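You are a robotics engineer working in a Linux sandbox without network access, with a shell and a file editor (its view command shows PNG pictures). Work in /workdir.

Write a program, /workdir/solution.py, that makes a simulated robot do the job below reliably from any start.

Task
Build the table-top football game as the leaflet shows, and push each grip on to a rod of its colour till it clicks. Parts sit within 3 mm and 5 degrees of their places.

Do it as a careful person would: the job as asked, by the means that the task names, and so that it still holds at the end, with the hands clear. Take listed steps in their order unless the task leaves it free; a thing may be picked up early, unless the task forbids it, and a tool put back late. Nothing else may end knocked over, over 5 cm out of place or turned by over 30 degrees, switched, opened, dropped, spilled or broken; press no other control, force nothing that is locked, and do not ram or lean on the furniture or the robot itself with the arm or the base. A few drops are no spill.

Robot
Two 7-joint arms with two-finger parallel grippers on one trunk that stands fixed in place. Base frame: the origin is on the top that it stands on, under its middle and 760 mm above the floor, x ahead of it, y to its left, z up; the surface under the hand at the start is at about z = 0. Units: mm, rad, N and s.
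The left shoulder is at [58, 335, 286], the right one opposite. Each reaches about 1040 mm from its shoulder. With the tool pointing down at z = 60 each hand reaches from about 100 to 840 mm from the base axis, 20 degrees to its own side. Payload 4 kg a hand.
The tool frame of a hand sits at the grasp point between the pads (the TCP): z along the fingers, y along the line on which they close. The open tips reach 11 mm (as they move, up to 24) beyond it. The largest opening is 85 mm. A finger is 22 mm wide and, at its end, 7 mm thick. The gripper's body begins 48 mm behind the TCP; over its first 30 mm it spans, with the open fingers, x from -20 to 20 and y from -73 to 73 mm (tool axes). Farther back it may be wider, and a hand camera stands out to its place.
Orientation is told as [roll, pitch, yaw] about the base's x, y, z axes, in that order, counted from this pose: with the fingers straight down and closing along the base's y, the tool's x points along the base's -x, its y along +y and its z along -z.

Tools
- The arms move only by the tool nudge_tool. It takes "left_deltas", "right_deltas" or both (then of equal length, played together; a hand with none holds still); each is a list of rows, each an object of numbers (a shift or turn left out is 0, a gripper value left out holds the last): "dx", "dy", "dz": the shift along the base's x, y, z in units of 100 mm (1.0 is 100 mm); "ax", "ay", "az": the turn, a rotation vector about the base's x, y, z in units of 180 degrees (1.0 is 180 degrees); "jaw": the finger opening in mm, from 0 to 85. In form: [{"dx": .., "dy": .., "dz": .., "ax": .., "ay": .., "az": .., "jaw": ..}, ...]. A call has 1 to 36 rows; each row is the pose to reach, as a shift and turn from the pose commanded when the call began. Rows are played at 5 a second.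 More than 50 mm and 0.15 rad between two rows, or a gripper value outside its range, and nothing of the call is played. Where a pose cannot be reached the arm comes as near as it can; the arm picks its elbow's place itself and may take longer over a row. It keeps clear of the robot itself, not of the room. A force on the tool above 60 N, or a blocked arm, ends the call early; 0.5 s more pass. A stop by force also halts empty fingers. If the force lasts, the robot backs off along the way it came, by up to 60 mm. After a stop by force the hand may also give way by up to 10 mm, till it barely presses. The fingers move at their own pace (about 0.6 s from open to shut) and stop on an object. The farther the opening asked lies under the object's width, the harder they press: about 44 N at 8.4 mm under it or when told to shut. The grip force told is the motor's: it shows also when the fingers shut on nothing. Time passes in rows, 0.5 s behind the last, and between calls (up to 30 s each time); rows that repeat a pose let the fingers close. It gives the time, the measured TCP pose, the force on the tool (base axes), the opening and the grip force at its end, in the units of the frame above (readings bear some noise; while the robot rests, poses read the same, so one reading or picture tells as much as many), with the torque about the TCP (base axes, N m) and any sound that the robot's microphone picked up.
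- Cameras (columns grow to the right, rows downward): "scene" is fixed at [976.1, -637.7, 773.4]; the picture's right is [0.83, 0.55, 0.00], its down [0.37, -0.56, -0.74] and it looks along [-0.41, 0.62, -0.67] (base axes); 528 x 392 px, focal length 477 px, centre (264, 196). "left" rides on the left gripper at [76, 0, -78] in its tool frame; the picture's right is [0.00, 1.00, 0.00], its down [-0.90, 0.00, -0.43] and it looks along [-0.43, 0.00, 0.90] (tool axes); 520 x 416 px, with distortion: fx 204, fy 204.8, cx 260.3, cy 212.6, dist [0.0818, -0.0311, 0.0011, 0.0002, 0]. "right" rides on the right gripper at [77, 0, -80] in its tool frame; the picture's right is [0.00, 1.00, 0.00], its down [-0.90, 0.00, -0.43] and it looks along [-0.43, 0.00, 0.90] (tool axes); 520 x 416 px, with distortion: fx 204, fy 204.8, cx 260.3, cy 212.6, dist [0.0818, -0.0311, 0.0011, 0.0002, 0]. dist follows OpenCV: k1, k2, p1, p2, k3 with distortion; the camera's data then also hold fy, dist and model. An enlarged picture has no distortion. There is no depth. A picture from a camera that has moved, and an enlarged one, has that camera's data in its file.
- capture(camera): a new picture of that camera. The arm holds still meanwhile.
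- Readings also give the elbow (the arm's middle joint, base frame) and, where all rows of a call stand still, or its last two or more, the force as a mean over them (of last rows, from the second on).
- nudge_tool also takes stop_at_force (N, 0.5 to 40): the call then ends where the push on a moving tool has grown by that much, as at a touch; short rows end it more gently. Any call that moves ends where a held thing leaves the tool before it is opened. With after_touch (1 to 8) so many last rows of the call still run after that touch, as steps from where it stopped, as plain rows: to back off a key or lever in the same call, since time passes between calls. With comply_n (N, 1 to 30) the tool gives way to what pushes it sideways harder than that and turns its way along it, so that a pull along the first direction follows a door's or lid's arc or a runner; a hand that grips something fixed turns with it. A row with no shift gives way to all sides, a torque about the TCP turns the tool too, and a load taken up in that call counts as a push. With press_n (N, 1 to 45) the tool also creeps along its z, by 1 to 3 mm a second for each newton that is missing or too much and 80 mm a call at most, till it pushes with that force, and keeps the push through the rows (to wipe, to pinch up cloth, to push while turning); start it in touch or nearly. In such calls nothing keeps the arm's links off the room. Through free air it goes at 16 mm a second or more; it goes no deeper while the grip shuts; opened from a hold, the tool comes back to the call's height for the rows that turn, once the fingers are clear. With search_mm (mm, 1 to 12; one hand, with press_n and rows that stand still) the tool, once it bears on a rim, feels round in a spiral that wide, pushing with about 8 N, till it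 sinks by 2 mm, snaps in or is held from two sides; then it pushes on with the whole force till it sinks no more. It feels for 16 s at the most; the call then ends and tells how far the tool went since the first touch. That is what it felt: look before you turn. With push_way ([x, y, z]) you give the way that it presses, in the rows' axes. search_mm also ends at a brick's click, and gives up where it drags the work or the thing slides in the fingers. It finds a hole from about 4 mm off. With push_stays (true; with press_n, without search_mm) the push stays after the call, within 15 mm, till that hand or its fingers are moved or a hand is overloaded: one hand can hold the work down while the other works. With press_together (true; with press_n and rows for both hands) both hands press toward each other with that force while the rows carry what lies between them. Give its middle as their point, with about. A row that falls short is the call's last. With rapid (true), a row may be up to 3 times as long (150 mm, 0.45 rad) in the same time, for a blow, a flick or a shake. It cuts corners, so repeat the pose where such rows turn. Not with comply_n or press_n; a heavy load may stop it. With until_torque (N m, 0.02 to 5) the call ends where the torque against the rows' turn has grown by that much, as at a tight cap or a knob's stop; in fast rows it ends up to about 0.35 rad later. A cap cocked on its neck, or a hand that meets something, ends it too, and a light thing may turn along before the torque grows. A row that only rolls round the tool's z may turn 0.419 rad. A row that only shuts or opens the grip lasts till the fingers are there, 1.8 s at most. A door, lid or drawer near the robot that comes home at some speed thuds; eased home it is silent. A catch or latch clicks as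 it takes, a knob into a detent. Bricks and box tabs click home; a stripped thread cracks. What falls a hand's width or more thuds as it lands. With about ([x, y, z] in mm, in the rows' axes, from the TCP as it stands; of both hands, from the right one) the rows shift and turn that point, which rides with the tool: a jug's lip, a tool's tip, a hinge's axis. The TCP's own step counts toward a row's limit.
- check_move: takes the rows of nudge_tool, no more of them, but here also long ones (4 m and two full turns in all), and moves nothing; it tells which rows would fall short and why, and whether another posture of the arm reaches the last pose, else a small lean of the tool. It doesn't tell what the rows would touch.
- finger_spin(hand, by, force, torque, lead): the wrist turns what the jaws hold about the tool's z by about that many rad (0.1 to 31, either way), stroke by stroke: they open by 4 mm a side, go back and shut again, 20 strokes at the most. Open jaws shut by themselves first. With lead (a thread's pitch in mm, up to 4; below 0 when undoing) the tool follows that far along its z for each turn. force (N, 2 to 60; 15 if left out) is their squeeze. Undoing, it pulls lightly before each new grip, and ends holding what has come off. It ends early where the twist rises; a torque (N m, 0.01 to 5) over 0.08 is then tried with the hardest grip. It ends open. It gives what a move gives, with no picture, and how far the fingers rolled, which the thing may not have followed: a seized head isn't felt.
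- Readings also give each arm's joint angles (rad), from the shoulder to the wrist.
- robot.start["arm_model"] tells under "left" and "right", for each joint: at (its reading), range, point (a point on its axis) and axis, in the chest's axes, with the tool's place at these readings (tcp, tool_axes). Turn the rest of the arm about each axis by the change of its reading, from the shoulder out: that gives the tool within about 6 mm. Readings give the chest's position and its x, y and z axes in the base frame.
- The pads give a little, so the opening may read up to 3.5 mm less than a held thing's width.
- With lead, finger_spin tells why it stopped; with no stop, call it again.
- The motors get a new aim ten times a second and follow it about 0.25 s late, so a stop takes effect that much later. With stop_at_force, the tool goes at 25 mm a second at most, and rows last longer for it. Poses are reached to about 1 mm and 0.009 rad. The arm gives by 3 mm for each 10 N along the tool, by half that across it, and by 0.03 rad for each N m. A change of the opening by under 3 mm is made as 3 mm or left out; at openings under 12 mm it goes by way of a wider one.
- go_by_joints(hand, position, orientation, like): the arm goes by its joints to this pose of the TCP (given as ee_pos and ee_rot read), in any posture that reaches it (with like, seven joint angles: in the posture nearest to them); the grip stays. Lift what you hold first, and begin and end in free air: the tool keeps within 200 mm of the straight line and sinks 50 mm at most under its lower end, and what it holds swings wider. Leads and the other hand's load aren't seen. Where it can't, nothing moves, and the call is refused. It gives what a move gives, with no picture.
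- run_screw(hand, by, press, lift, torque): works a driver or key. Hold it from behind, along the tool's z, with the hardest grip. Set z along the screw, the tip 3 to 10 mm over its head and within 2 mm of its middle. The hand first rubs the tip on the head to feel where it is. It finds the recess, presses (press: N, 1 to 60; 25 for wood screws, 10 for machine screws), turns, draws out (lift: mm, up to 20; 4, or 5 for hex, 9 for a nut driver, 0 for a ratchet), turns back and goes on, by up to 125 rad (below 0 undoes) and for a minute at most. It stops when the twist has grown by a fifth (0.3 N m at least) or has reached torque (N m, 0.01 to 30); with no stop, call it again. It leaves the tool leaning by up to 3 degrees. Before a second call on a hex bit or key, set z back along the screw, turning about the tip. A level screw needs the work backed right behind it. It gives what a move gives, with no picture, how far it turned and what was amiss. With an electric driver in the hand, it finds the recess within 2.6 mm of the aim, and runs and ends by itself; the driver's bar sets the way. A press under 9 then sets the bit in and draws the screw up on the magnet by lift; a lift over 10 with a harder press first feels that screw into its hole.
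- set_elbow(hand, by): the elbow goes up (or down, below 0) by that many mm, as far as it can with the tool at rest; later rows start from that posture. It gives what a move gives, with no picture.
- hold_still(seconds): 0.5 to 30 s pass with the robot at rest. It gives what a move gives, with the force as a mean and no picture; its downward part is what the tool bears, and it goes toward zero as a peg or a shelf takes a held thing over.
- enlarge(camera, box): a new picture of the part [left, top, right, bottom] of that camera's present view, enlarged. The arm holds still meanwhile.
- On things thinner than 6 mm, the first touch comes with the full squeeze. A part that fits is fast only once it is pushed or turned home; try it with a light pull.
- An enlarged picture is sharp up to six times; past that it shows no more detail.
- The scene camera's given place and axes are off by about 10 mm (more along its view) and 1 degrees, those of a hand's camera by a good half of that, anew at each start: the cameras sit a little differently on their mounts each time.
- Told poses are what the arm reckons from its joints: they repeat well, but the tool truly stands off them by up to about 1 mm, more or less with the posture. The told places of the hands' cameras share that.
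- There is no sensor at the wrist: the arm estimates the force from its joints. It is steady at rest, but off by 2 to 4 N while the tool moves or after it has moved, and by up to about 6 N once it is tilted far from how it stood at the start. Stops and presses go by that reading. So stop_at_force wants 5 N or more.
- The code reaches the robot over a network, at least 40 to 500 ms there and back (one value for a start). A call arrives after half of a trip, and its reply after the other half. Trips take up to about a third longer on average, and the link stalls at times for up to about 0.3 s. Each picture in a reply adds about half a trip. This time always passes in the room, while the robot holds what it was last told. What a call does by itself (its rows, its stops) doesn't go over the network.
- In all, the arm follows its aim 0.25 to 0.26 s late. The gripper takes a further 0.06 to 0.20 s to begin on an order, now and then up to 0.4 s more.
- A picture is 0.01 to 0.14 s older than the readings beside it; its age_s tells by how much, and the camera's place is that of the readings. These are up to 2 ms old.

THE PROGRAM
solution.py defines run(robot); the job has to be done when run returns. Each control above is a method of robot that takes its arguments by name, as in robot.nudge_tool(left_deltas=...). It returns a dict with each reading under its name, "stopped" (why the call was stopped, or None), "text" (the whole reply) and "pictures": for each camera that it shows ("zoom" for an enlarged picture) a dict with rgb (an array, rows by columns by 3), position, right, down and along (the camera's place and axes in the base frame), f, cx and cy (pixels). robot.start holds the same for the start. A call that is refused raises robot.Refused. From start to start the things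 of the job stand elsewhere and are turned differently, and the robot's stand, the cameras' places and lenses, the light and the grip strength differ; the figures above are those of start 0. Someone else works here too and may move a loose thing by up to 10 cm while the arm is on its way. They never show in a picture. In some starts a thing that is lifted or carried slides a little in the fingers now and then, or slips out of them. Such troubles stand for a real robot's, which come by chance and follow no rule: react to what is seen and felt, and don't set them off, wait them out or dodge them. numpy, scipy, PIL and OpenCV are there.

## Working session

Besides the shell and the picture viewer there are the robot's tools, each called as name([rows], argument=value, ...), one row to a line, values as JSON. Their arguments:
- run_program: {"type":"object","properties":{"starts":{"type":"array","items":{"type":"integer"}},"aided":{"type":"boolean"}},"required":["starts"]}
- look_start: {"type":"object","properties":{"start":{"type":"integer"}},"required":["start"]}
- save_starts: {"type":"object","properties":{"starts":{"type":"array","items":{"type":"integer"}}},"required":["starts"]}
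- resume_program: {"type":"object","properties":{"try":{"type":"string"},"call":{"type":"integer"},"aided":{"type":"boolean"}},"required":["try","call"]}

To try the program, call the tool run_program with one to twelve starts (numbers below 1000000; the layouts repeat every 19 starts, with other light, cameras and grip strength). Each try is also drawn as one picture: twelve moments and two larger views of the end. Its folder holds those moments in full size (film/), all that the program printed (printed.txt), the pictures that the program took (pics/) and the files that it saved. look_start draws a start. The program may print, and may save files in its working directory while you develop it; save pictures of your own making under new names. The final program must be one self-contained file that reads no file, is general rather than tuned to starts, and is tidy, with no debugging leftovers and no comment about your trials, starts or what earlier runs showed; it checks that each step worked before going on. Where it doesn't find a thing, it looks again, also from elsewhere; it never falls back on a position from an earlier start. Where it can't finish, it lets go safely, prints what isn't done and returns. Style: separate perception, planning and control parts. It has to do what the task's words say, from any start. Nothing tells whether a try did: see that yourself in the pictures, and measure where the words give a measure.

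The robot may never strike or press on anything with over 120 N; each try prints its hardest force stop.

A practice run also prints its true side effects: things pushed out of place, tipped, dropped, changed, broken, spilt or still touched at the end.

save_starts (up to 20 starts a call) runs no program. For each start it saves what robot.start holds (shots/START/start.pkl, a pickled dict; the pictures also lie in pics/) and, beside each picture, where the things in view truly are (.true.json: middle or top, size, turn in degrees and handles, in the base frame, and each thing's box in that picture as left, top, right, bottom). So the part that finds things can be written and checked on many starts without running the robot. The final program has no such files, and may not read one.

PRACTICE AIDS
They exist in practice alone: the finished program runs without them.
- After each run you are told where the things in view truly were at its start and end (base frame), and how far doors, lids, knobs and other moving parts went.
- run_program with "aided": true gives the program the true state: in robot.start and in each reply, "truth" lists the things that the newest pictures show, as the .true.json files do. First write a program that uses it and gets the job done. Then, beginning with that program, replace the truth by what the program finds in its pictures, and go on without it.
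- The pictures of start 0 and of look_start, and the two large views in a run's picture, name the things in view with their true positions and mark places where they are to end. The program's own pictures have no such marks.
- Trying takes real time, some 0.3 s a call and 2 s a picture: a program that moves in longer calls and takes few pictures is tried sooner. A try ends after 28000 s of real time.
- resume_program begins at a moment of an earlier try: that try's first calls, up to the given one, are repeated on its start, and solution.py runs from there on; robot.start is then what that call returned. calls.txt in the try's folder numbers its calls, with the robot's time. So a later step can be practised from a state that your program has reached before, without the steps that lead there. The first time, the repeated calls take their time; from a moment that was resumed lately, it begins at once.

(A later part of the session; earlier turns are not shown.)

View /workdir/v/a.png

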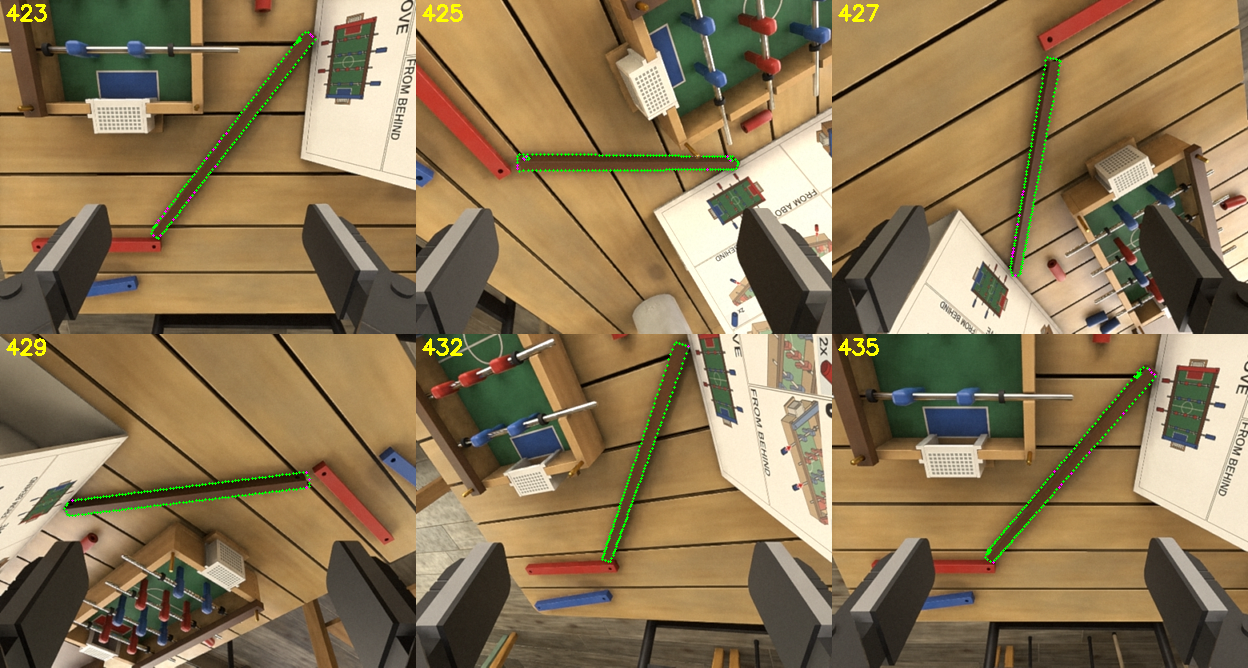

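```bash
cd /workdir; ls; wc -l src/*; cat build.sh; cat dev_chaos.py; cat dev_rec.py
```

```text
D0.npy
X1.npy
__pycache__
bak
build.sh
dev_chaos.py
dev_exp1.py
dev_grip.py
dev_phys.py
dev_rec.py
dev_state.py
dev_survey.py
devlib.py
devtruth.py
ed.py
exp.py
geo1.py
geo2.py
geo3.py
geo4.py
geo5.py
kin0.py
lib0.py
mkstate.py
mont.py
mz.py
pics
replay.py
runs
shots
show.sh
solution.py
src
start0
t1.py
t_all.py
t_cal.py
t_case.py
t_dbg.py
t_find.py
t_fit.py
t_goal.py
t_held.py
t_ik.py
t_load.py
t_map.py
t_mask.py
t_ov.py
t_over.py
t_plan.py
t_refit.py
t_rod.py
t_shape.py
t_slips.py
t_stock.py
t_stray.py
t_track.py
t_why.py
v
   151 src/a_geometry.py
   191 src/b_kit.py
    44 src/c_hand.py
   105 src/d_view.py
   210 src/e_fit.py
   208 src/e_gfind.py
   105 src/e_hstray.py
    77 src/f_arm.py
   145 src/g_grasps.py
   213 src/h_planner.py
   169 src/h_tchooser.py
   204 src/i_control.py
   214 src/j_lookout.py
   279 src/k_builder.py
  2315 total
#!/bin/bash
# build.sh [dev files...]
cd /workdir; cat src/[a-z]_*.py "$@" > solution.py; python3 -m py_compile solution.py && wc -l solution.py


# ---- development only: lets parts go in mid-carry ----
def _chaos():
    follow0, take0, state = Hand.follow, Builder.take, dict(armed=None, done=set(), rng=None)
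    def take(b, choose):
        state['armed'] = None; h, c = take0(b, choose)
        if state['rng'] is None: state['rng'] = np.random.default_rng(CHAOS_SEED + int(abs(REC.start['left_ee_pos'][0]) * 10))
        key = (c.thing.kind.name, len(b.table.fitted(c.thing.kind))); group = key[0].split()[-1]
        if key not in state['done'] and c.goal[2, 3] > 30 and not c.thing.is_astray():
            state['done'].add(key)
            if state['rng'].random() < CHAOS[group]: state['armed'] = state['rng'].uniform(*CHAOS_AT)
        return h, c
    def follow(h, path, pace=Hand.FAST, jaw=None):
        if state['armed'] is None or h.load is None or len(path) < 5: return follow0(h, path, pace, jaw)
        n = max(int(len(path) * state['armed']), 2); state['armed'] = None; w = h.load.width
        follow0(h, path[:n], pace); h.play([moved(h.tool, (3 * k, 2 * k, 0)) for k in range(1, 4)], jaw=w + 12); h.set_fingers(w - 10)
        if h.holds(): h.set_fingers(w + 20); h.set_fingers(w - 10)
        raise Trouble('CHAOS drop at %s' % h.tool[:3, 3].round())
    Hand.follow, Builder.take = follow, take
CHAOS, CHAOS_SEED, CHAOS_AT = dict(goal=0.7, rod=0.5, rail=0.5, bar=0.5, grip=0.3), 0, (0.35, 1.0)
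_chaos()


# ---- development only: recording ----
import pickle as _pickle, traceback as _tb, sys as _sys, time as _time
np.set_printoptions(precision=2, suppress=True, linewidth=220)
KINDS = {k.name: k for k in (CASE,) + tuple(STOCK)}
import builtins as _bi
_LOG = []; QUIET = ('best_fit', 'attempt', 'refined')
def print(*a):
    line = ' '.join(str(x) for x in a); _LOG.append(line)
    if line.startswith(('While', 'Not done', 'The game', 'Traceback', 'calls', 'FINAL')) or 'lower False' in line or 'press False' in line or 'REFUSED nudge' in line: _bi.print(line[:1500] if 'Traceback' in line else line[:90])
class Recorder:
    def __init__(s, robot):
        s._r = robot; s.start = robot.start; s.Refused = robot.Refused; s.log = []; s.meta = {}; s.fits = []; s.seen = {}; s.note(robot.start)
    def note(s, reply):
        if reply.get('truth'):
            s.newest = reply['truth']
            for t in s.newest: s.seen[t['name'], tuple(t['centre'])] = t
    newest = []
    def __getattr__(s, name):
        def call(**kw):
            try: reply = getattr(s._r, name)(**kw)
            except s.Refused as e:
                s.log.append((name, kw, str(e))); print('   [%d] REFUSED' % len(s.log), name, str(e)[:150]); raise
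            slim = dict(reply)
            if name in ('enlarge', 'capture'):
                slim['pictures'] = {k: {**p, 'rgb': cv2.imencode('.png', np.ascontiguousarray(p['rgb']))[1].tobytes()} for k, p in slim['pictures'].items()}
            else: slim.pop('pictures', None)
            s.log.append((name, kw, slim)); s.note(reply)
            extra = [l for l in reply['text'].split('\n') if l.strip() and not l.startswith(('time', 'left_', 'right_', 'chest', 'truth', 'Pic', 'pic', 'stops so far', 'left joints allow', 'right joints allow'))]
            if reply['stopped'] or (extra and name not in ('enlarge', 'capture', 'set_elbow')): print('   [%d %s]' % (len(s.log), name), reply['stopped'], '|', ' / '.join(extra)[:200])
            return reply
        return call
    def save(s):
        if not hasattr(s._r, 'replaying') or s._r.replaying is not True: _pickle.dump(dict(start=s.start, log=s.log, meta=s.meta, fits=s.fits), open('rec.pkl', 'wb')); open('log.txt', 'w').write('\n'.join(_LOG) + '\n')
def terr(kind, p, truth=None):
    c = [(t, truth_pose(t)[1]) for t in (REC.newest if truth is None else truth) if truth_pose(t)[0] is kind]
    if not c: return '(?)'
    e, t = min(c, key=lambda t: np.linalg.norm(t[1][:3, 3] - p[:3, 3])); d = inverse(t) @ p; a = heading(d[:3, 0])
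    if kind in STRIPS + (HOLDER,): a = (a + 90) % 180 - 90
    return '(%.1f %.1f %.1f|%.1f%s)' % (*d[:3, 3], a, '' if e['tilt'] in (0, 90) else ' tilt %s' % e['tilt'])
def _hooks():
    global fit, solve_mount, take_stock, fit_in_fingers, find_stray, stray_spots
    fit0, look0, mount0, stock0, insist0, take0, lower0, press0 = fit, Hand.look, solve_mount, take_stock, Builder.steps, Builder.take, Builder.lower, Crew.press_home
    fs0, ss0 = find_stray, stray_spots
    fif0 = fit_in_fingers
    def fit_in_fingers(view, kind, start, pads):
        f = fif0(view, kind, start, pads)
        REC.fits.append(dict(call=view.call, who='check_load', kind=kind.name, start=start, pads=pads, leeway=tuple(in_fingers(pads)), cover=[], reaches=(2, 1, 0.6, 0.5), pose=f.pose, support=f.support, seen=f.seen))
        print('  %3d %-12s %-16s s%.2f v%.2f d%s err%s' % (view.call, 'check_load', kind.name, f.support, f.seen, (to_vector(inverse(start) @ f.pose) * [1, 1, 1, 57.3, 57.3, 57.3]).round(1), terr(kind, f.pose)))
        return f
    def fit(views, kind, start, leeway, cover=(), reaches=(5, 3, 1.5, 0.8, 0.6)):
        view = views[0]; f = fit0(views, kind, start, leeway, cover, reaches); fr = _sys._getframe(1)
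        while fr.f_code.co_name.startswith('<'): fr = fr.f_back
        who = fr.f_code.co_name
        if who not in QUIET:
            REC.fits.append(dict(call=getattr(view, 'call', 0), calls=[getattr(v, 'call', 0) for v in views], who=who, kind=kind.name, start=start, leeway=tuple(leeway), cover=[tuple(b) for b in cover], reaches=reaches, pose=f.pose, support=f.support, seen=f.seen))
            if who != 'calibrate' or f.support < 0.9: print('  %3d %-12s %-16s s%.2f v%.2f d%s err%s' % (getattr(view, 'call', 0), who, kind.name, f.support, f.seen, (to_vector(inverse(start) @ f.pose) * [1, 1, 1, 57.3, 57.3, 57.3]).round(1), terr(kind, f.pose)))
        return f
    def look(h, *a, **k):
        v = look0(h, *a, **k); v.call = len(REC.log); fr = _sys._getframe(1)
        REC.meta[v.call] = dict(tag=fr.f_code.co_name, side=h.side, opening=h.opening(), correction=h.correction); return v
    def solve_mount(v, f):
        r = mount0(v, f); print('  mount', to_vector(r[0]) * [1, 1, 1, 1e3, 1e3, 1e3], 'miss %.1f' % r[2], terr(CASE, r[1])); return r
    def take_stock(views, known, least):
        L = stock0(views, known, least); T = [t for v in views for t in REC.log[v.call - 1][2].get('truth', [])]
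        REC.meta['stock', len(REC.log)] = dict(calls=[v.call for v in views], known=[(t.kind.name, t.pose) for t in known], based=[t.base is not None for t in known], least=least)
        print('  stock', ' '.join(t.kind.name.replace(' ', '')[:7] + terr(t.kind, t.pose, T) for t in L)); return L
    def insist(b):
        def wrap(name, step):
            def go():
                n = len(REC.log); _LOG.append('== %s call %d t %.0f' % (name, n, b.crew.link.readings['time'])); step()
                if len(REC.log) == n: _LOG.pop()
            return name, go
        return [wrap(*s) for s in insist0(b)]
    def find_stray(views, kind, known, spot):
        t0 = _time.process_time(); f = fs0(views, kind, known, spot); T = [t for v in views for t in REC.log[v.call - 1][2].get('truth', [])]
        REC.meta['stray', len(REC.log)] = dict(calls=[v.call for v in views], known=[(t.kind.name, t.pose) for t in known], kind=kind.name, spot=spot, pose=f and f.pose)
        print('   [%d] stray' % len(REC.log), kind.name, 'views', len(views), f and 's%.2f at %s up %s' % (f.support, f.pose[:3, 3].round(), f.pose[2, :3]), 'true', sorted({(*t['centre'], t['tilt']) for t in T if t['name'] == kind.name}, key=lambda c: np.linalg.norm(c[:3] - spot))[:1], '%.0fs' % (_time.process_time() - t0)); return f
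    def stray_spots(views, kind, known, area):
        S = ss0(views, kind, known, area); REC.meta['spots', len(REC.log), kind.name] = dict(calls=[v.call for v in views], known=[(t.kind.name, t.pose) for t in known], kind=kind.name, area=area)
        print('  %d spots' % len(REC.log), kind.name, [s.round() for s in S]); return S
    def take(b, choose):
        h, c = take0(b, choose); print('  took', h.side, 'cost %.1f lean %.0f open +%.0f width %.1f' % (c.cost, np.degrees(np.arccos(min(1, -h.tool[2, 2]))), c.grasp.opening - c.grasp.width, h.read('width')), 'to', c.goal[:3, 3].round()); return h, c
    def lower(b, h, goal, *a):
        aim = goal @ inverse(h.load.held); r = lower0(b, h, goal, *a); print('  lower', r, (h.sensed() - aim)[:3, 3], h.read('ft_force')); return r
    def press(c, p, h, way, limit):
        n = len(REC.log); r = press0(c, p, h, way, limit)
        print('  press', r, ' '.join('%.0f' % (-np.dot(x[2][p.side + '_ft_force'], way)) for x in REC.log[n:])); return r
    Hand.look, Builder.steps, Builder.take, Builder.lower, Crew.press_home = look, insist, take, lower, press
_hooks(); _run0 = run
def run(robot):
    global REC
    REC = Recorder(robot); t0 = _time.process_time()
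    try: _run0(REC)
    except Exception: print(_tb.format_exc()[-1500:])
    print('calls', len(REC.log), 'cpu %.0f' % (_time.process_time() - t0))
    REC.save()
```

```bash
cd /workdir; cat src/a_geometry* src/b_kit* src/c_hand* src/d_view*
```

```text
"""Builds the table-top football game in the order of its leaflet.

Lengths are in mm, angles in rad unless a name says otherwise, and a pose is a 4 x 4 matrix.
The parts of this file: geometry, the kit, the hand, perception, planning, control, the job.
"""
import contextlib
import functools
import itertools
from collections import namedtuple

import cv2
import numpy as np
from scipy import ndimage
from scipy.optimize import least_squares
from scipy.spatial import cKDTree
from scipy.spatial.transform import Rotation


class Trouble(Exception):
    """A step did not work; the text says why."""


# ======================================================================================
# Geometry
# ======================================================================================

X, Y, Z = np.eye(3)


def pose(rotation=np.eye(3), position=(0, 0, 0)):
    matrix = np.eye(4)
    matrix[:3, :3], matrix[:3, 3] = rotation, position
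    return matrix


def shift(x=0.0, y=0.0, z=0.0):
    return pose(position=(x, y, z))


def turn(axis, degrees):
    return pose(Rotation.from_rotvec(np.radians(degrees) * axis).as_matrix())


def inverse(matrix):
    return pose(matrix[:3, :3].T, -matrix[:3, :3].T @ matrix[:3, 3])


def apply(matrix, points):
    return np.asarray(points, float) @ matrix[:3, :3].T + matrix[:3, 3]


def spread(poses, points):
    """The same points in each of many poses."""
    return points @ poses[:, :3, :3].transpose(0, 2, 1) + poses[:, None, :3, 3]


def from_vector(vector):
    """The pose of a shift and a rotation vector, six numbers in all."""
    return pose(Rotation.from_rotvec(vector[3:]).as_matrix(), vector[:3])


def to_vector(matrix):
    return np.r_[matrix[:3, 3], Rotation.from_matrix(matrix[:3, :3]).as_rotvec()]


def moved(matrix, offset):
    """The pose shifted along the base's axes."""
    return pose(position=offset) @ matrix


def apart(a, b):
    """The distance and the angle (degrees) between two poses."""
    vector = to_vector(inverse(a) @ b)
    return np.linalg.norm(vector[:3]), np.degrees(np.linalg.norm(vector[3:]))


def between(a, b, share):
    return a @ from_vector(to_vector(inverse(a) @ b) * share)


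def heading(vector):
    """The direction of a vector as seen from above, in degrees."""
    return np.degrees(np.arctan2(vector[1], vector[0]))


def levelled(matrix, z):
    """The upright pose at that height that is most like a pose."""
    return shift(*matrix[:2, 3], z) @ turn(Z, heading(matrix[:3, 0]))


def unit(vectors):
    return vectors / np.maximum(np.linalg.norm(vectors, axis=-1, keepdims=True), 1e-9)


def corners(xs, ys, zs):
    return np.array(list(itertools.product(xs, ys, zs)), float)


def lattice(low, high, steps):
    """The points of a regular grid."""
    return np.stack(np.meshgrid(*map(np.arange, low, high, steps)), -1).reshape(-1, 3).astype(float)


def ring(radius, count=32):
    angles = np.arange(count) * 2 * np.pi / count
    return radius * np.c_[np.cos(angles), np.sin(angles)]


def lathed(*stations):
    """Points of a round body along x, from (x, radius) pairs."""
    return np.vstack([np.c_[np.full(32, x), ring(radius)] for x, radius in stations])


class Box(namedtuple("Box", "frame half")):
    """A box, given by the pose of its middle and half of its size."""

    @classmethod
    def spanning(cls, xs, ys, zs):
        low, high = np.sort([xs, ys, zs], axis=1).T
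        return cls(pose(position=(low + high) / 2), (high - low) / 2)

    def placed(self, matrix):
        return Box(matrix @ self.frame, self.half)

    def corners(self):
        return apply(self.frame, corners(*[(-h, h) for h in self.half]))

    def edge_points(self, spacing):
        """Points along the twelve edges."""
        axes = [np.linspace(-h, h, int(2 * h / spacing) + 2) for h in self.half]
        grid = corners(*axes)
        return apply(self.frame, grid[np.isclose(np.abs(grid), self.half).sum(1) >= 2])

    def distance(self, points):
        """How far points lie outside of the box; below 0 within it."""
        over = np.abs(apply(inverse(self.frame), points)) - self.half
        return np.linalg.norm(np.maximum(over, 0), axis=-1) + np.minimum(over.max(-1), 0)


def blocked(eye, points, boxes, margin=1.5):
    """Which points lie behind one of the boxes, as seen from the eye."""
    behind = np.zeros(len(points), bool)
    for box in boxes:
        origin = apply(inverse(box.frame), eye)
        rays = apply(inverse(box.frame), points) - origin + 1e-9
        crossings = (np.multiply.outer([-1, 1], box.half + margin) - origin)[:, None] / rays
        enters, leaves = crossings.min(0).max(1), crossings.max(0).min(1)
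        behind |= (0 < enters) & (enters < leaves) & (enters < 1 - 3 * margin / np.linalg.norm(rays, axis=1))
    return behind


# ======================================================================================
# The kit: the shapes of its parts, and where the leaflet puts them
# ======================================================================================

Solid = namedtuple("Solid", "colour points")  # a convex piece whose outline can be seen


def points_on(lines):
    """Evenly spaced points on lines that are given by their ends, and the direction at each."""
    starts, ends = np.array(lines, float).reshape(-1, 2, 3).transpose(1, 0, 2)
    counts = (np.linalg.norm(ends - starts, axis=1) / 2.5).astype(int).clip(1)
    index = np.repeat(np.arange(len(counts)), counts)
    shares = np.array([(step + 0.5) / count for count in counts for step in range(count)])
    return starts[index] + (ends - starts)[index] * shares[:, None], unit(ends - starts)[index]


class Kind:
    """One sort of thing, in its own axes: z is up, x is its long way."""

    def __init__(self, name, colour, boxes, solids=(), lines=(), rest=0.0, margin=1.5):
        self.name, self.colour, self.boxes = name, colour, boxes
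        self.rest, self.margin = rest, margin  # the origin's height at rest; the berth that the hands give it
        self.solids = solids or [Solid(colour, box.corners()) for box in boxes]
        self.marks, self.ways = points_on(lines)  # points on its white lines, and the lines' directions there
        self.points = np.vstack([box.corners() for box in boxes])
        self.hull = Box.spanning(*zip(self.points.min(0), self.points.max(0)))
        self.size = 2 * self.hull.half


FLOOR_Z, WALL_Z, PIN_Z, ROD_Z = 12.1, 54.0, 82.0, 49.0
PIN_X, PIN_Y = 143.0, 80.0
GOAL_AREA_X = 123.2
HOLDER_SLOTS = (-67.5, -22.5, 22.5, 67.5)
ROD_TIP, ROD_TAIL, COLLAR_X = 125.0, -105.0, 59.5
GRIP_HALF, GRIP_RADIUS, GRIP_DEPTH = 20.0, 8.0, 18.5


def case_kind():
    """The case: x runs from the red end to the blue one, the origin is on the table."""
    lines = [((0, -72), (0, -27)), ((0, -20), (0, 20)), ((0, 27), (0, 72))]
    boxes = [Box.spanning((-150, 150), (-85, 85), (0, FLOOR_Z)), Box.spanning((-176, 176), (-36, 36), (0, FLOOR_Z))]
    for end in (-1, 1):
        arc = [(23.3 * end * np.cos(a), 23.3 * np.sin(a)) for a in np.linspace(-1.35, 1.35, 19)]
        lines += list(zip(arc, arc[1:])) + [((107.2 * end, -31), (107.2 * end, 31))]
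        boxes.append(Box.spanning((-150, 150), (75 * end, 85 * end), (0, WALL_Z)))
        for side in (-1, 1):
            lines.append(((110 * end, 33.7 * side), (136 * end, 33.7 * side)))
            boxes.append(Box.spanning((140 * end, 150 * end), (28 * side, 75 * side), (0, WALL_Z)))
            boxes.append(Box.spanning((-2.5, 2.5), (-2.5, 2.5), (WALL_Z, PIN_Z)).placed(shift(PIN_X * end, PIN_Y * side)))
    kind = Kind("case", "green", boxes, lines=np.pad(lines, ((0, 0), (0, 0), (0, 1)), constant_values=FLOOR_Z))
    kind.solids = []
    return kind


def goal_kind():
    """A goal: its mouth faces -x, and the two ribs of each side take the end wall between them."""
    depth, width, height = (-16.9, 16.9), (-27.5, 27.5), (-20.5, 20.5)
    ribs = [Box.spanning(xs, (27 * side, 32 * side), height) for xs in ((-16.9, -13.4), (-2.6, 1.1)) for side in (-1, 1)]
    walls = [Box.spanning(depth, (25 * side, 27.5 * side), height) for side in (-1, 1)]
    walls += [Box.spanning((14.4, 16.9), width, height), Box.spanning(depth, width, (18, 20.5))]
    net = []  # the threads between the meshes of the roof and of the back
    for first, along in (((-8.0, 0, 20.4), 4.03 * X), ((16.9, 0, -15.1), 5.13 * Z)):
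        for row, column in itertools.product(range(6), range(10)):
            mesh = first + row * along + 4.41 * (column - 4.5) * Y
            net += [(mesh + along / 2 - Y, mesh + along / 2 + Y)] * (row < 5)
            net += [(mesh + 2.205 * Y - unit(along), mesh + 2.205 * Y + unit(along))] * (column < 9)
    solids = [Solid("white", box.corners()) for box in walls + ribs]
    return Kind("goal", "white", [Box.spanning(depth, width, height)] + ribs, solids, net, rest=20.5)


def strip_kind(name, colour, length):
    """A side rail or an end bar, with a hole near each end."""
    box = Box.spanning((-length / 2, length / 2), (-8, 8), (-6, 6))
    holes = [Solid("hole", np.c_[ring(3.0) + (end * (length / 2 - 9), 0), np.full(32, 6)]) for end in (-1, 1)]
    return Kind(name, colour, [box], [Solid(colour, box.corners())] + holes, rest=6.0)


def rod_kind(name, colour, men):
    """A rod: the origin is midway between its collars, and the end that takes the grip is at +x."""
    boxes = [Box.spanning((ROD_TAIL, ROD_TIP), (-3, 3), (-3, 3))]
    solids = [Solid("steel", lathed((ROD_TAIL, 1.8), (ROD_TAIL + 1, 2.7), (ROD_TIP - 1, 2.7), (ROD_TIP, 1.8)))]
    for x in (-COLLAR_X, COLLAR_X):
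        boxes.append(Box.spanning((x - 2.5, x + 2.5), (-6, 6), (-6, 6)))
        solids.append(Solid("black", lathed((x - 2.5, 6), (x + 2.5, 6))))
    for x in men:
        boxes.append(Box.spanning((x - 7, x + 7), (-6, 6), (-34, 16)))
        solids.append(Solid(colour, rounded((14, 12, 28), 3.8) + (x, 0, 2)))
        solids.append(Solid(colour, rounded((10, 8, 26), 1.5) + (x, 0, -21)))
    kind = Kind(name, colour, boxes, solids, rest=43.0)
    kind.men = men
    return kind


def rounded(size, radius):
    """Points of a box with rounded edges."""
    ball = radius * unit(corners(*[(0, 0.5, 1)] * 3)[1:])
    return np.vstack([(np.array(size) / 2 - radius + ball) * signs for signs in corners(*[(-1, 1)] * 3)])


def grip_kind(colour):
    """A grip: its hole is at -x, and its other end is bevelled."""
    body = lathed((-GRIP_HALF, 8.4), (GRIP_HALF - 3, 8.4), (GRIP_HALF, 6))
    box = Box.spanning((-GRIP_HALF, GRIP_HALF), *[(-GRIP_RADIUS, GRIP_RADIUS)] * 2)
    return Kind(colour + " grip", colour, [box], [Solid(colour, body)], rest=GRIP_RADIUS)


def leaflet_kind():
    """The leaflet on its stand: its lower edge is the y axis, and it leans back towards -x."""
    board = Box.spanning((-3, 0), (-210, 210), (0, 305)).placed(turn(Y, -30))
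    foot = Box.spanning((-193, 0), (-210, 210), (0, 4))
    return Kind("leaflet", "white", [board, foot], [Solid("lit white", board.corners())], margin=12)


CASE, GOAL, LEAFLET = case_kind(), goal_kind(), leaflet_kind()
HOLDER = Kind("rod holder", "brown", [Box.spanning(xs, (-88, 88), (0, top)) for xs, top in
                                      (((-85, 85), 6), ((-85, -75), 45), ((75, 85), 45))], margin=4)
STAND = Kind("robot's stand", "white", [Box.spanning((-65, 65), (-65, 65), (0, 350))], margin=15)
RAIL = strip_kind("side rail", "brown", 304)
RED_BAR, BLUE_BAR = strip_kind("red end bar", "red", 178), strip_kind("blue end bar", "blue", 178)
RED_DEFENCE, RED_ATTACK = rod_kind("red defence rod", "red", (-28, 28)), rod_kind("red attack rod", "red", (-44, 0, 44))
BLUE_DEFENCE, BLUE_ATTACK = rod_kind("blue defence rod", "blue", (-28, 28)), rod_kind("blue attack rod", "blue", (-44, 0, 44))
RED_GRIP, BLUE_GRIP = grip_kind("red"), grip_kind("blue")
STRIPS = (RAIL, RED_BAR, BLUE_BAR)
RODS = (RED_DEFENCE, RED_ATTACK, BLUE_DEFENCE, BLUE_ATTACK)
GRIPS = (RED_GRIP, BLUE_GRIP)
PARTS = (GOAL,) + RODS + STRIPS + GRIPS
GRIP_OF = {kind: RED_GRIP if kind.colour == "red" else BLUE_GRIP for kind in RODS}
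STOCK = {LEAFLET: 1, **dict.fromkeys(RODS, 1), HOLDER: 1, GOAL: 2, RAIL: 2, RED_BAR: 1, BLUE_BAR: 1, RED_GRIP: 2, BLUE_GRIP: 2}


class Thing:
    """A thing in the room, with what is believed of it."""

    def __init__(self, kind, where, base=None):
        self.kind, self.pose = kind, where
        self.base = base  # the thing that it has been fitted to
        self.sure = True  # false from when a hand goes for it till it has been left as was meant
        self.conviction = 0.0  # how much has been seen that says it faces this way and not the opposite one

    def boxes(self):
        return [box.placed(self.pose) for box in self.kind.boxes]

    def points(self):
        return apply(self.pose, self.kind.points)

    def is_astray(self):
        """Whether it is a loose part that does not lie as such parts are laid out."""
        return self.kind in PARTS and self.base is None and (self.pose[2, 2] < 0.999 or abs(self.pose[2, 3] - self.kind.rest) > 3)


def boxes_of(things):
    return [box for thing in things for box in thing.boxes()]


class Table:
    """What is believed to be on the table."""

    def __init__(self):
        self.things, self.case = [], None
        self.outline = None  # of an area that is known to be table top

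    def loose(self, kind):
        return [thing for thing in self.things if thing.kind is kind and thing.base is None]

    def fitted(self, kind):
        return [thing for thing in self.things if thing.kind is kind and thing.base is not None]

    def fitted_at(self, kind, where):
        """The thing of a kind that has been fitted at about that pose; None if there is none."""
        return next((thing for thing in self.fitted(kind) if apart(thing.pose, where)[0] < 30), None)

    def besides(self, *left_out):
        return [thing for thing in self.things if thing not in left_out]

    def move(self, thing, where):
        """Gives a thing a new pose, along with all that is fitted to it."""
        for other in self.things:
            if other.base is thing:
                self.move(other, where @ inverse(thing.pose) @ other.pose)
        thing.pose = where

    @contextlib.contextmanager
    def supposing(self, things):
        """For a while, the table holds these things instead."""
        present, self.things = self.things, things
        try:
            yield
        finally:
            self.things = present


# ======================================================================================
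# The hand: its shape in the tool's axes
# ======================================================================================

SIDES = ("left", "right")
TOOL_DOWN = turn(Y, 180)  # the pose from which the robot counts roll, pitch and yaw
CAMERA_MOUNT = shift(77.0, 0, -79.65) @ turn(Y, -25.5) @ turn(Z, 90)  # as the robot reckons it
FINGER_HALF, FULLY_OPEN = 11.0, 85


def tip_reach(opening):
    """How far the fingertips reach beyond the TCP; they swing back as they open."""
    return np.sqrt(57.15 ** 2 - (opening / 2 - 4.6) ** 2) - 32.85


def finger_boxes(opening):
    """The pad, its carrier and the knuckles of both fingers."""
    tip, boxes = tip_reach(opening), []
    for side in (-1, 1):
        for half, thick, front, back in ((FINGER_HALF, 7.2, 0, 38), (8, 14.2, 6, 38), (19.5, 31, 38, tip + 48)):
            boxes.append(Box.spanning((-half, half), (side * opening / 2, side * (opening / 2 + thick)), (tip - back, tip - front)))
    return boxes


def hand_boxes(tool, opening):
    """What the hand's own camera sees of it."""
    return [box.placed(tool) for box in finger_boxes(opening) + [Box.spanning((-17, 17), (-70, 70), (-70, -48))]]


def hand_bulk(opening):
    """Spheres (x, y, z, radius) that cover the hand's palm, body and cameras."""
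    palm = [(0, share * min(43 + opening / 6, 52), -68, 21) for share in (-1, -0.5, 0, 0.5, 1)]
    body = [(0, 0, z, 41) for z in (-105, -135, -165)] + [(-42, 0, -100, 25)]
    return np.array(palm + body + [(82, 0, -98, 26)] + [(58, y, -152, 26) for y in (-28, 0, 28)], float)


@functools.lru_cache(maxsize=None)
def hand_spheres(opening):
    """Spheres that cover the hand, as centres and radii; the fingers' edges are points."""
    points = np.vstack([box.edge_points(spacing) for box, spacing in zip(finger_boxes(opening), (5, 6, 12) * 2)])
    spheres = np.vstack([np.c_[points, np.zeros(len(points))], hand_bulk(opening)])
    return spheres[:, :3], spheres[:, 3]


# ======================================================================================
# Perception
# ======================================================================================

WORKSPACE = (-100, 1100), (-900, 900)  # the part of the table that the hands can get to


class View:
    """One picture without distortion, and the camera that took it."""

    def __init__(self, picture, correction=np.eye(4), gains=None):
        axes = np.column_stack([picture["right"], picture["down"], picture["along"]])
        self.told = pose(Rotation.from_matrix(axes).as_matrix(), picture["position"])
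        self.camera = self.told @ correction
        self.tool = self.told @ inverse(CAMERA_MOUNT)  # the pose of the hand, if the camera is on one
        self.eye = self.camera[:3, 3]
        self.focal, self.centre = picture["f"], np.array([picture["cx"], picture["cy"]]) - 0.5
        image = cv2.GaussianBlur(picture["rgb"].astype(np.float32), (0, 0), 0.7)
        self.gains = white_balance(image) if gains is None else gains
        self.image = image * self.gains
        self.hidden = np.zeros(self.image.shape[:2], bool)
        self._masks = {}

    def project(self, points):
        """Pixels of points, and how many pixels a millimetre spans there."""
        local = apply(inverse(self.camera), points)
        scale = self.focal / np.maximum(local[..., 2], 1.0)
        return local[..., :2] * scale[..., None] + self.centre, scale

    def on_level(self, pixels, z):
        """The points at height z that pixels show."""
        rays = np.c_[(np.atleast_2d(pixels) - self.centre) / self.focal, np.ones(len(np.atleast_2d(pixels)))]
        rays = rays @ self.camera[:3, :3].T
        return self.eye + rays * ((z - self.eye[2]) / np.minimum(rays[:, 2:], -0.05))

    def cover(self, solids, margin):
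        """Which pixels convex solids (arrays of points) cover, with a margin in mm."""
        mask = np.zeros(self.hidden.shape, np.uint8)
        for points in solids:
            pixels, scale = self.project(points)
            if np.median(scale) < self.focal / 10:
                hull = cv2.convexHull(np.clip(pixels, -2e4, 2e4).round().astype(np.int32))
                cv2.fillConvexPoly(mask, hull, 1)
                cv2.polylines(mask, [hull], True, 1, int(min(2 * margin * np.median(scale), 200)) + 1)
        return mask > 0

    def sample(self, layer, points):
        """For points, the values of a true-or-false layer of this picture; false at its rim and beyond."""
        pixels = np.clip(self.project(points)[0].round(), 0, np.array(layer.shape[::-1]) - 1).astype(int)
        return np.pad(layer[4:-4, 4:-4], 4)[pixels[:, 1], pixels[:, 0]]

    def shows(self, points, cover=()):
        """Which points are in the picture, and neither behind the hand nor behind one of some boxes."""
        return self.sample(~self.hidden, points) & ~blocked(self.eye, points, cover)

    def mask(self, colour):
        """Which pixels have a colour."""
        if colour not in self._masks:
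            self._masks[colour] = colour_mask(self.image, colour)
        return self._masks[colour]

    def read(self, layer, pixels, outside=0.0):
        """The values of a layer of this picture at pixels."""
        grid = np.asarray(pixels, np.float32).reshape(len(pixels), -1, 2)
        values = cv2.remap(layer.astype(np.float32, copy=False), grid, None, cv2.INTER_LINEAR, borderValue=[outside] * 4)
        return values.reshape(np.shape(pixels)[:-1] + layer.shape[2:])


def tints(image):
    """How much redder than green, how much greener than blue, and how light each pixel is."""
    red, green, blue = np.log(image + 8).transpose(2, 0, 1)
    return red - green, green - blue, image.mean(2)


def white_balance(image):
    """The gains that bring a wide picture to standard light, going by the wood of the table and the case."""
    warm, yellow, light = tints(image)
    wood = (np.abs(yellow - 0.45) < 0.25) & (np.abs(warm - 0.25) < 0.17) & (warm < yellow - 0.05) & (light > 60)
    if wood.mean() < 0.02:
        return np.ones(3, np.float32)
    return np.float32([180, 142, 93]) / np.median(image[wood & (light >= np.median(light[wood]))], axis=0)


def colour_mask(image, colour):
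    warm, yellow, light = tints(image)
    rules = {
        "red": lambda: (warm - yellow > 0.36) & (warm > 0.42),
        "blue": lambda: (yellow < -0.12) & (warm + yellow < -0.3),
        "green": lambda: (warm < -0.15) & (yellow > 0.12),
        "white": lambda: (warm + yellow < 0.42) & (np.abs(warm) < 0.22) & (yellow > -0.2) & (light > 40),
        "lit white": lambda: rules["white"]() & (light > 135),
        "brown": lambda: (np.abs(warm - yellow - 0.25 * np.log(light / 138 + 0.01) - 0.35) < 0.35) & (warm > 0.2) & (light < 115),
        "lit brown": lambda: rules["brown"]() & (warm - yellow > -0.09) & (light > 40),
        "black": lambda: (np.abs(warm + yellow) < 0.35) & (np.abs(warm) < 0.2) & (light < 85),
        "steel": lambda: (np.abs(warm + yellow) < 0.5) & (np.abs(warm) < 0.25) & (light > 45),
        "hole": lambda: light < 0.8 * ndimage.median_filter(light[::4, ::4], 25).repeat(4, 0).repeat(4, 1)[:len(light), :light.shape[1]],
    }
    return rules[colour]()


def lit(colour):
    """The name of a colour as it looks in full light, where nothing else is like it."""
    return "lit " + colour if colour in ("white", "brown") else colour
```

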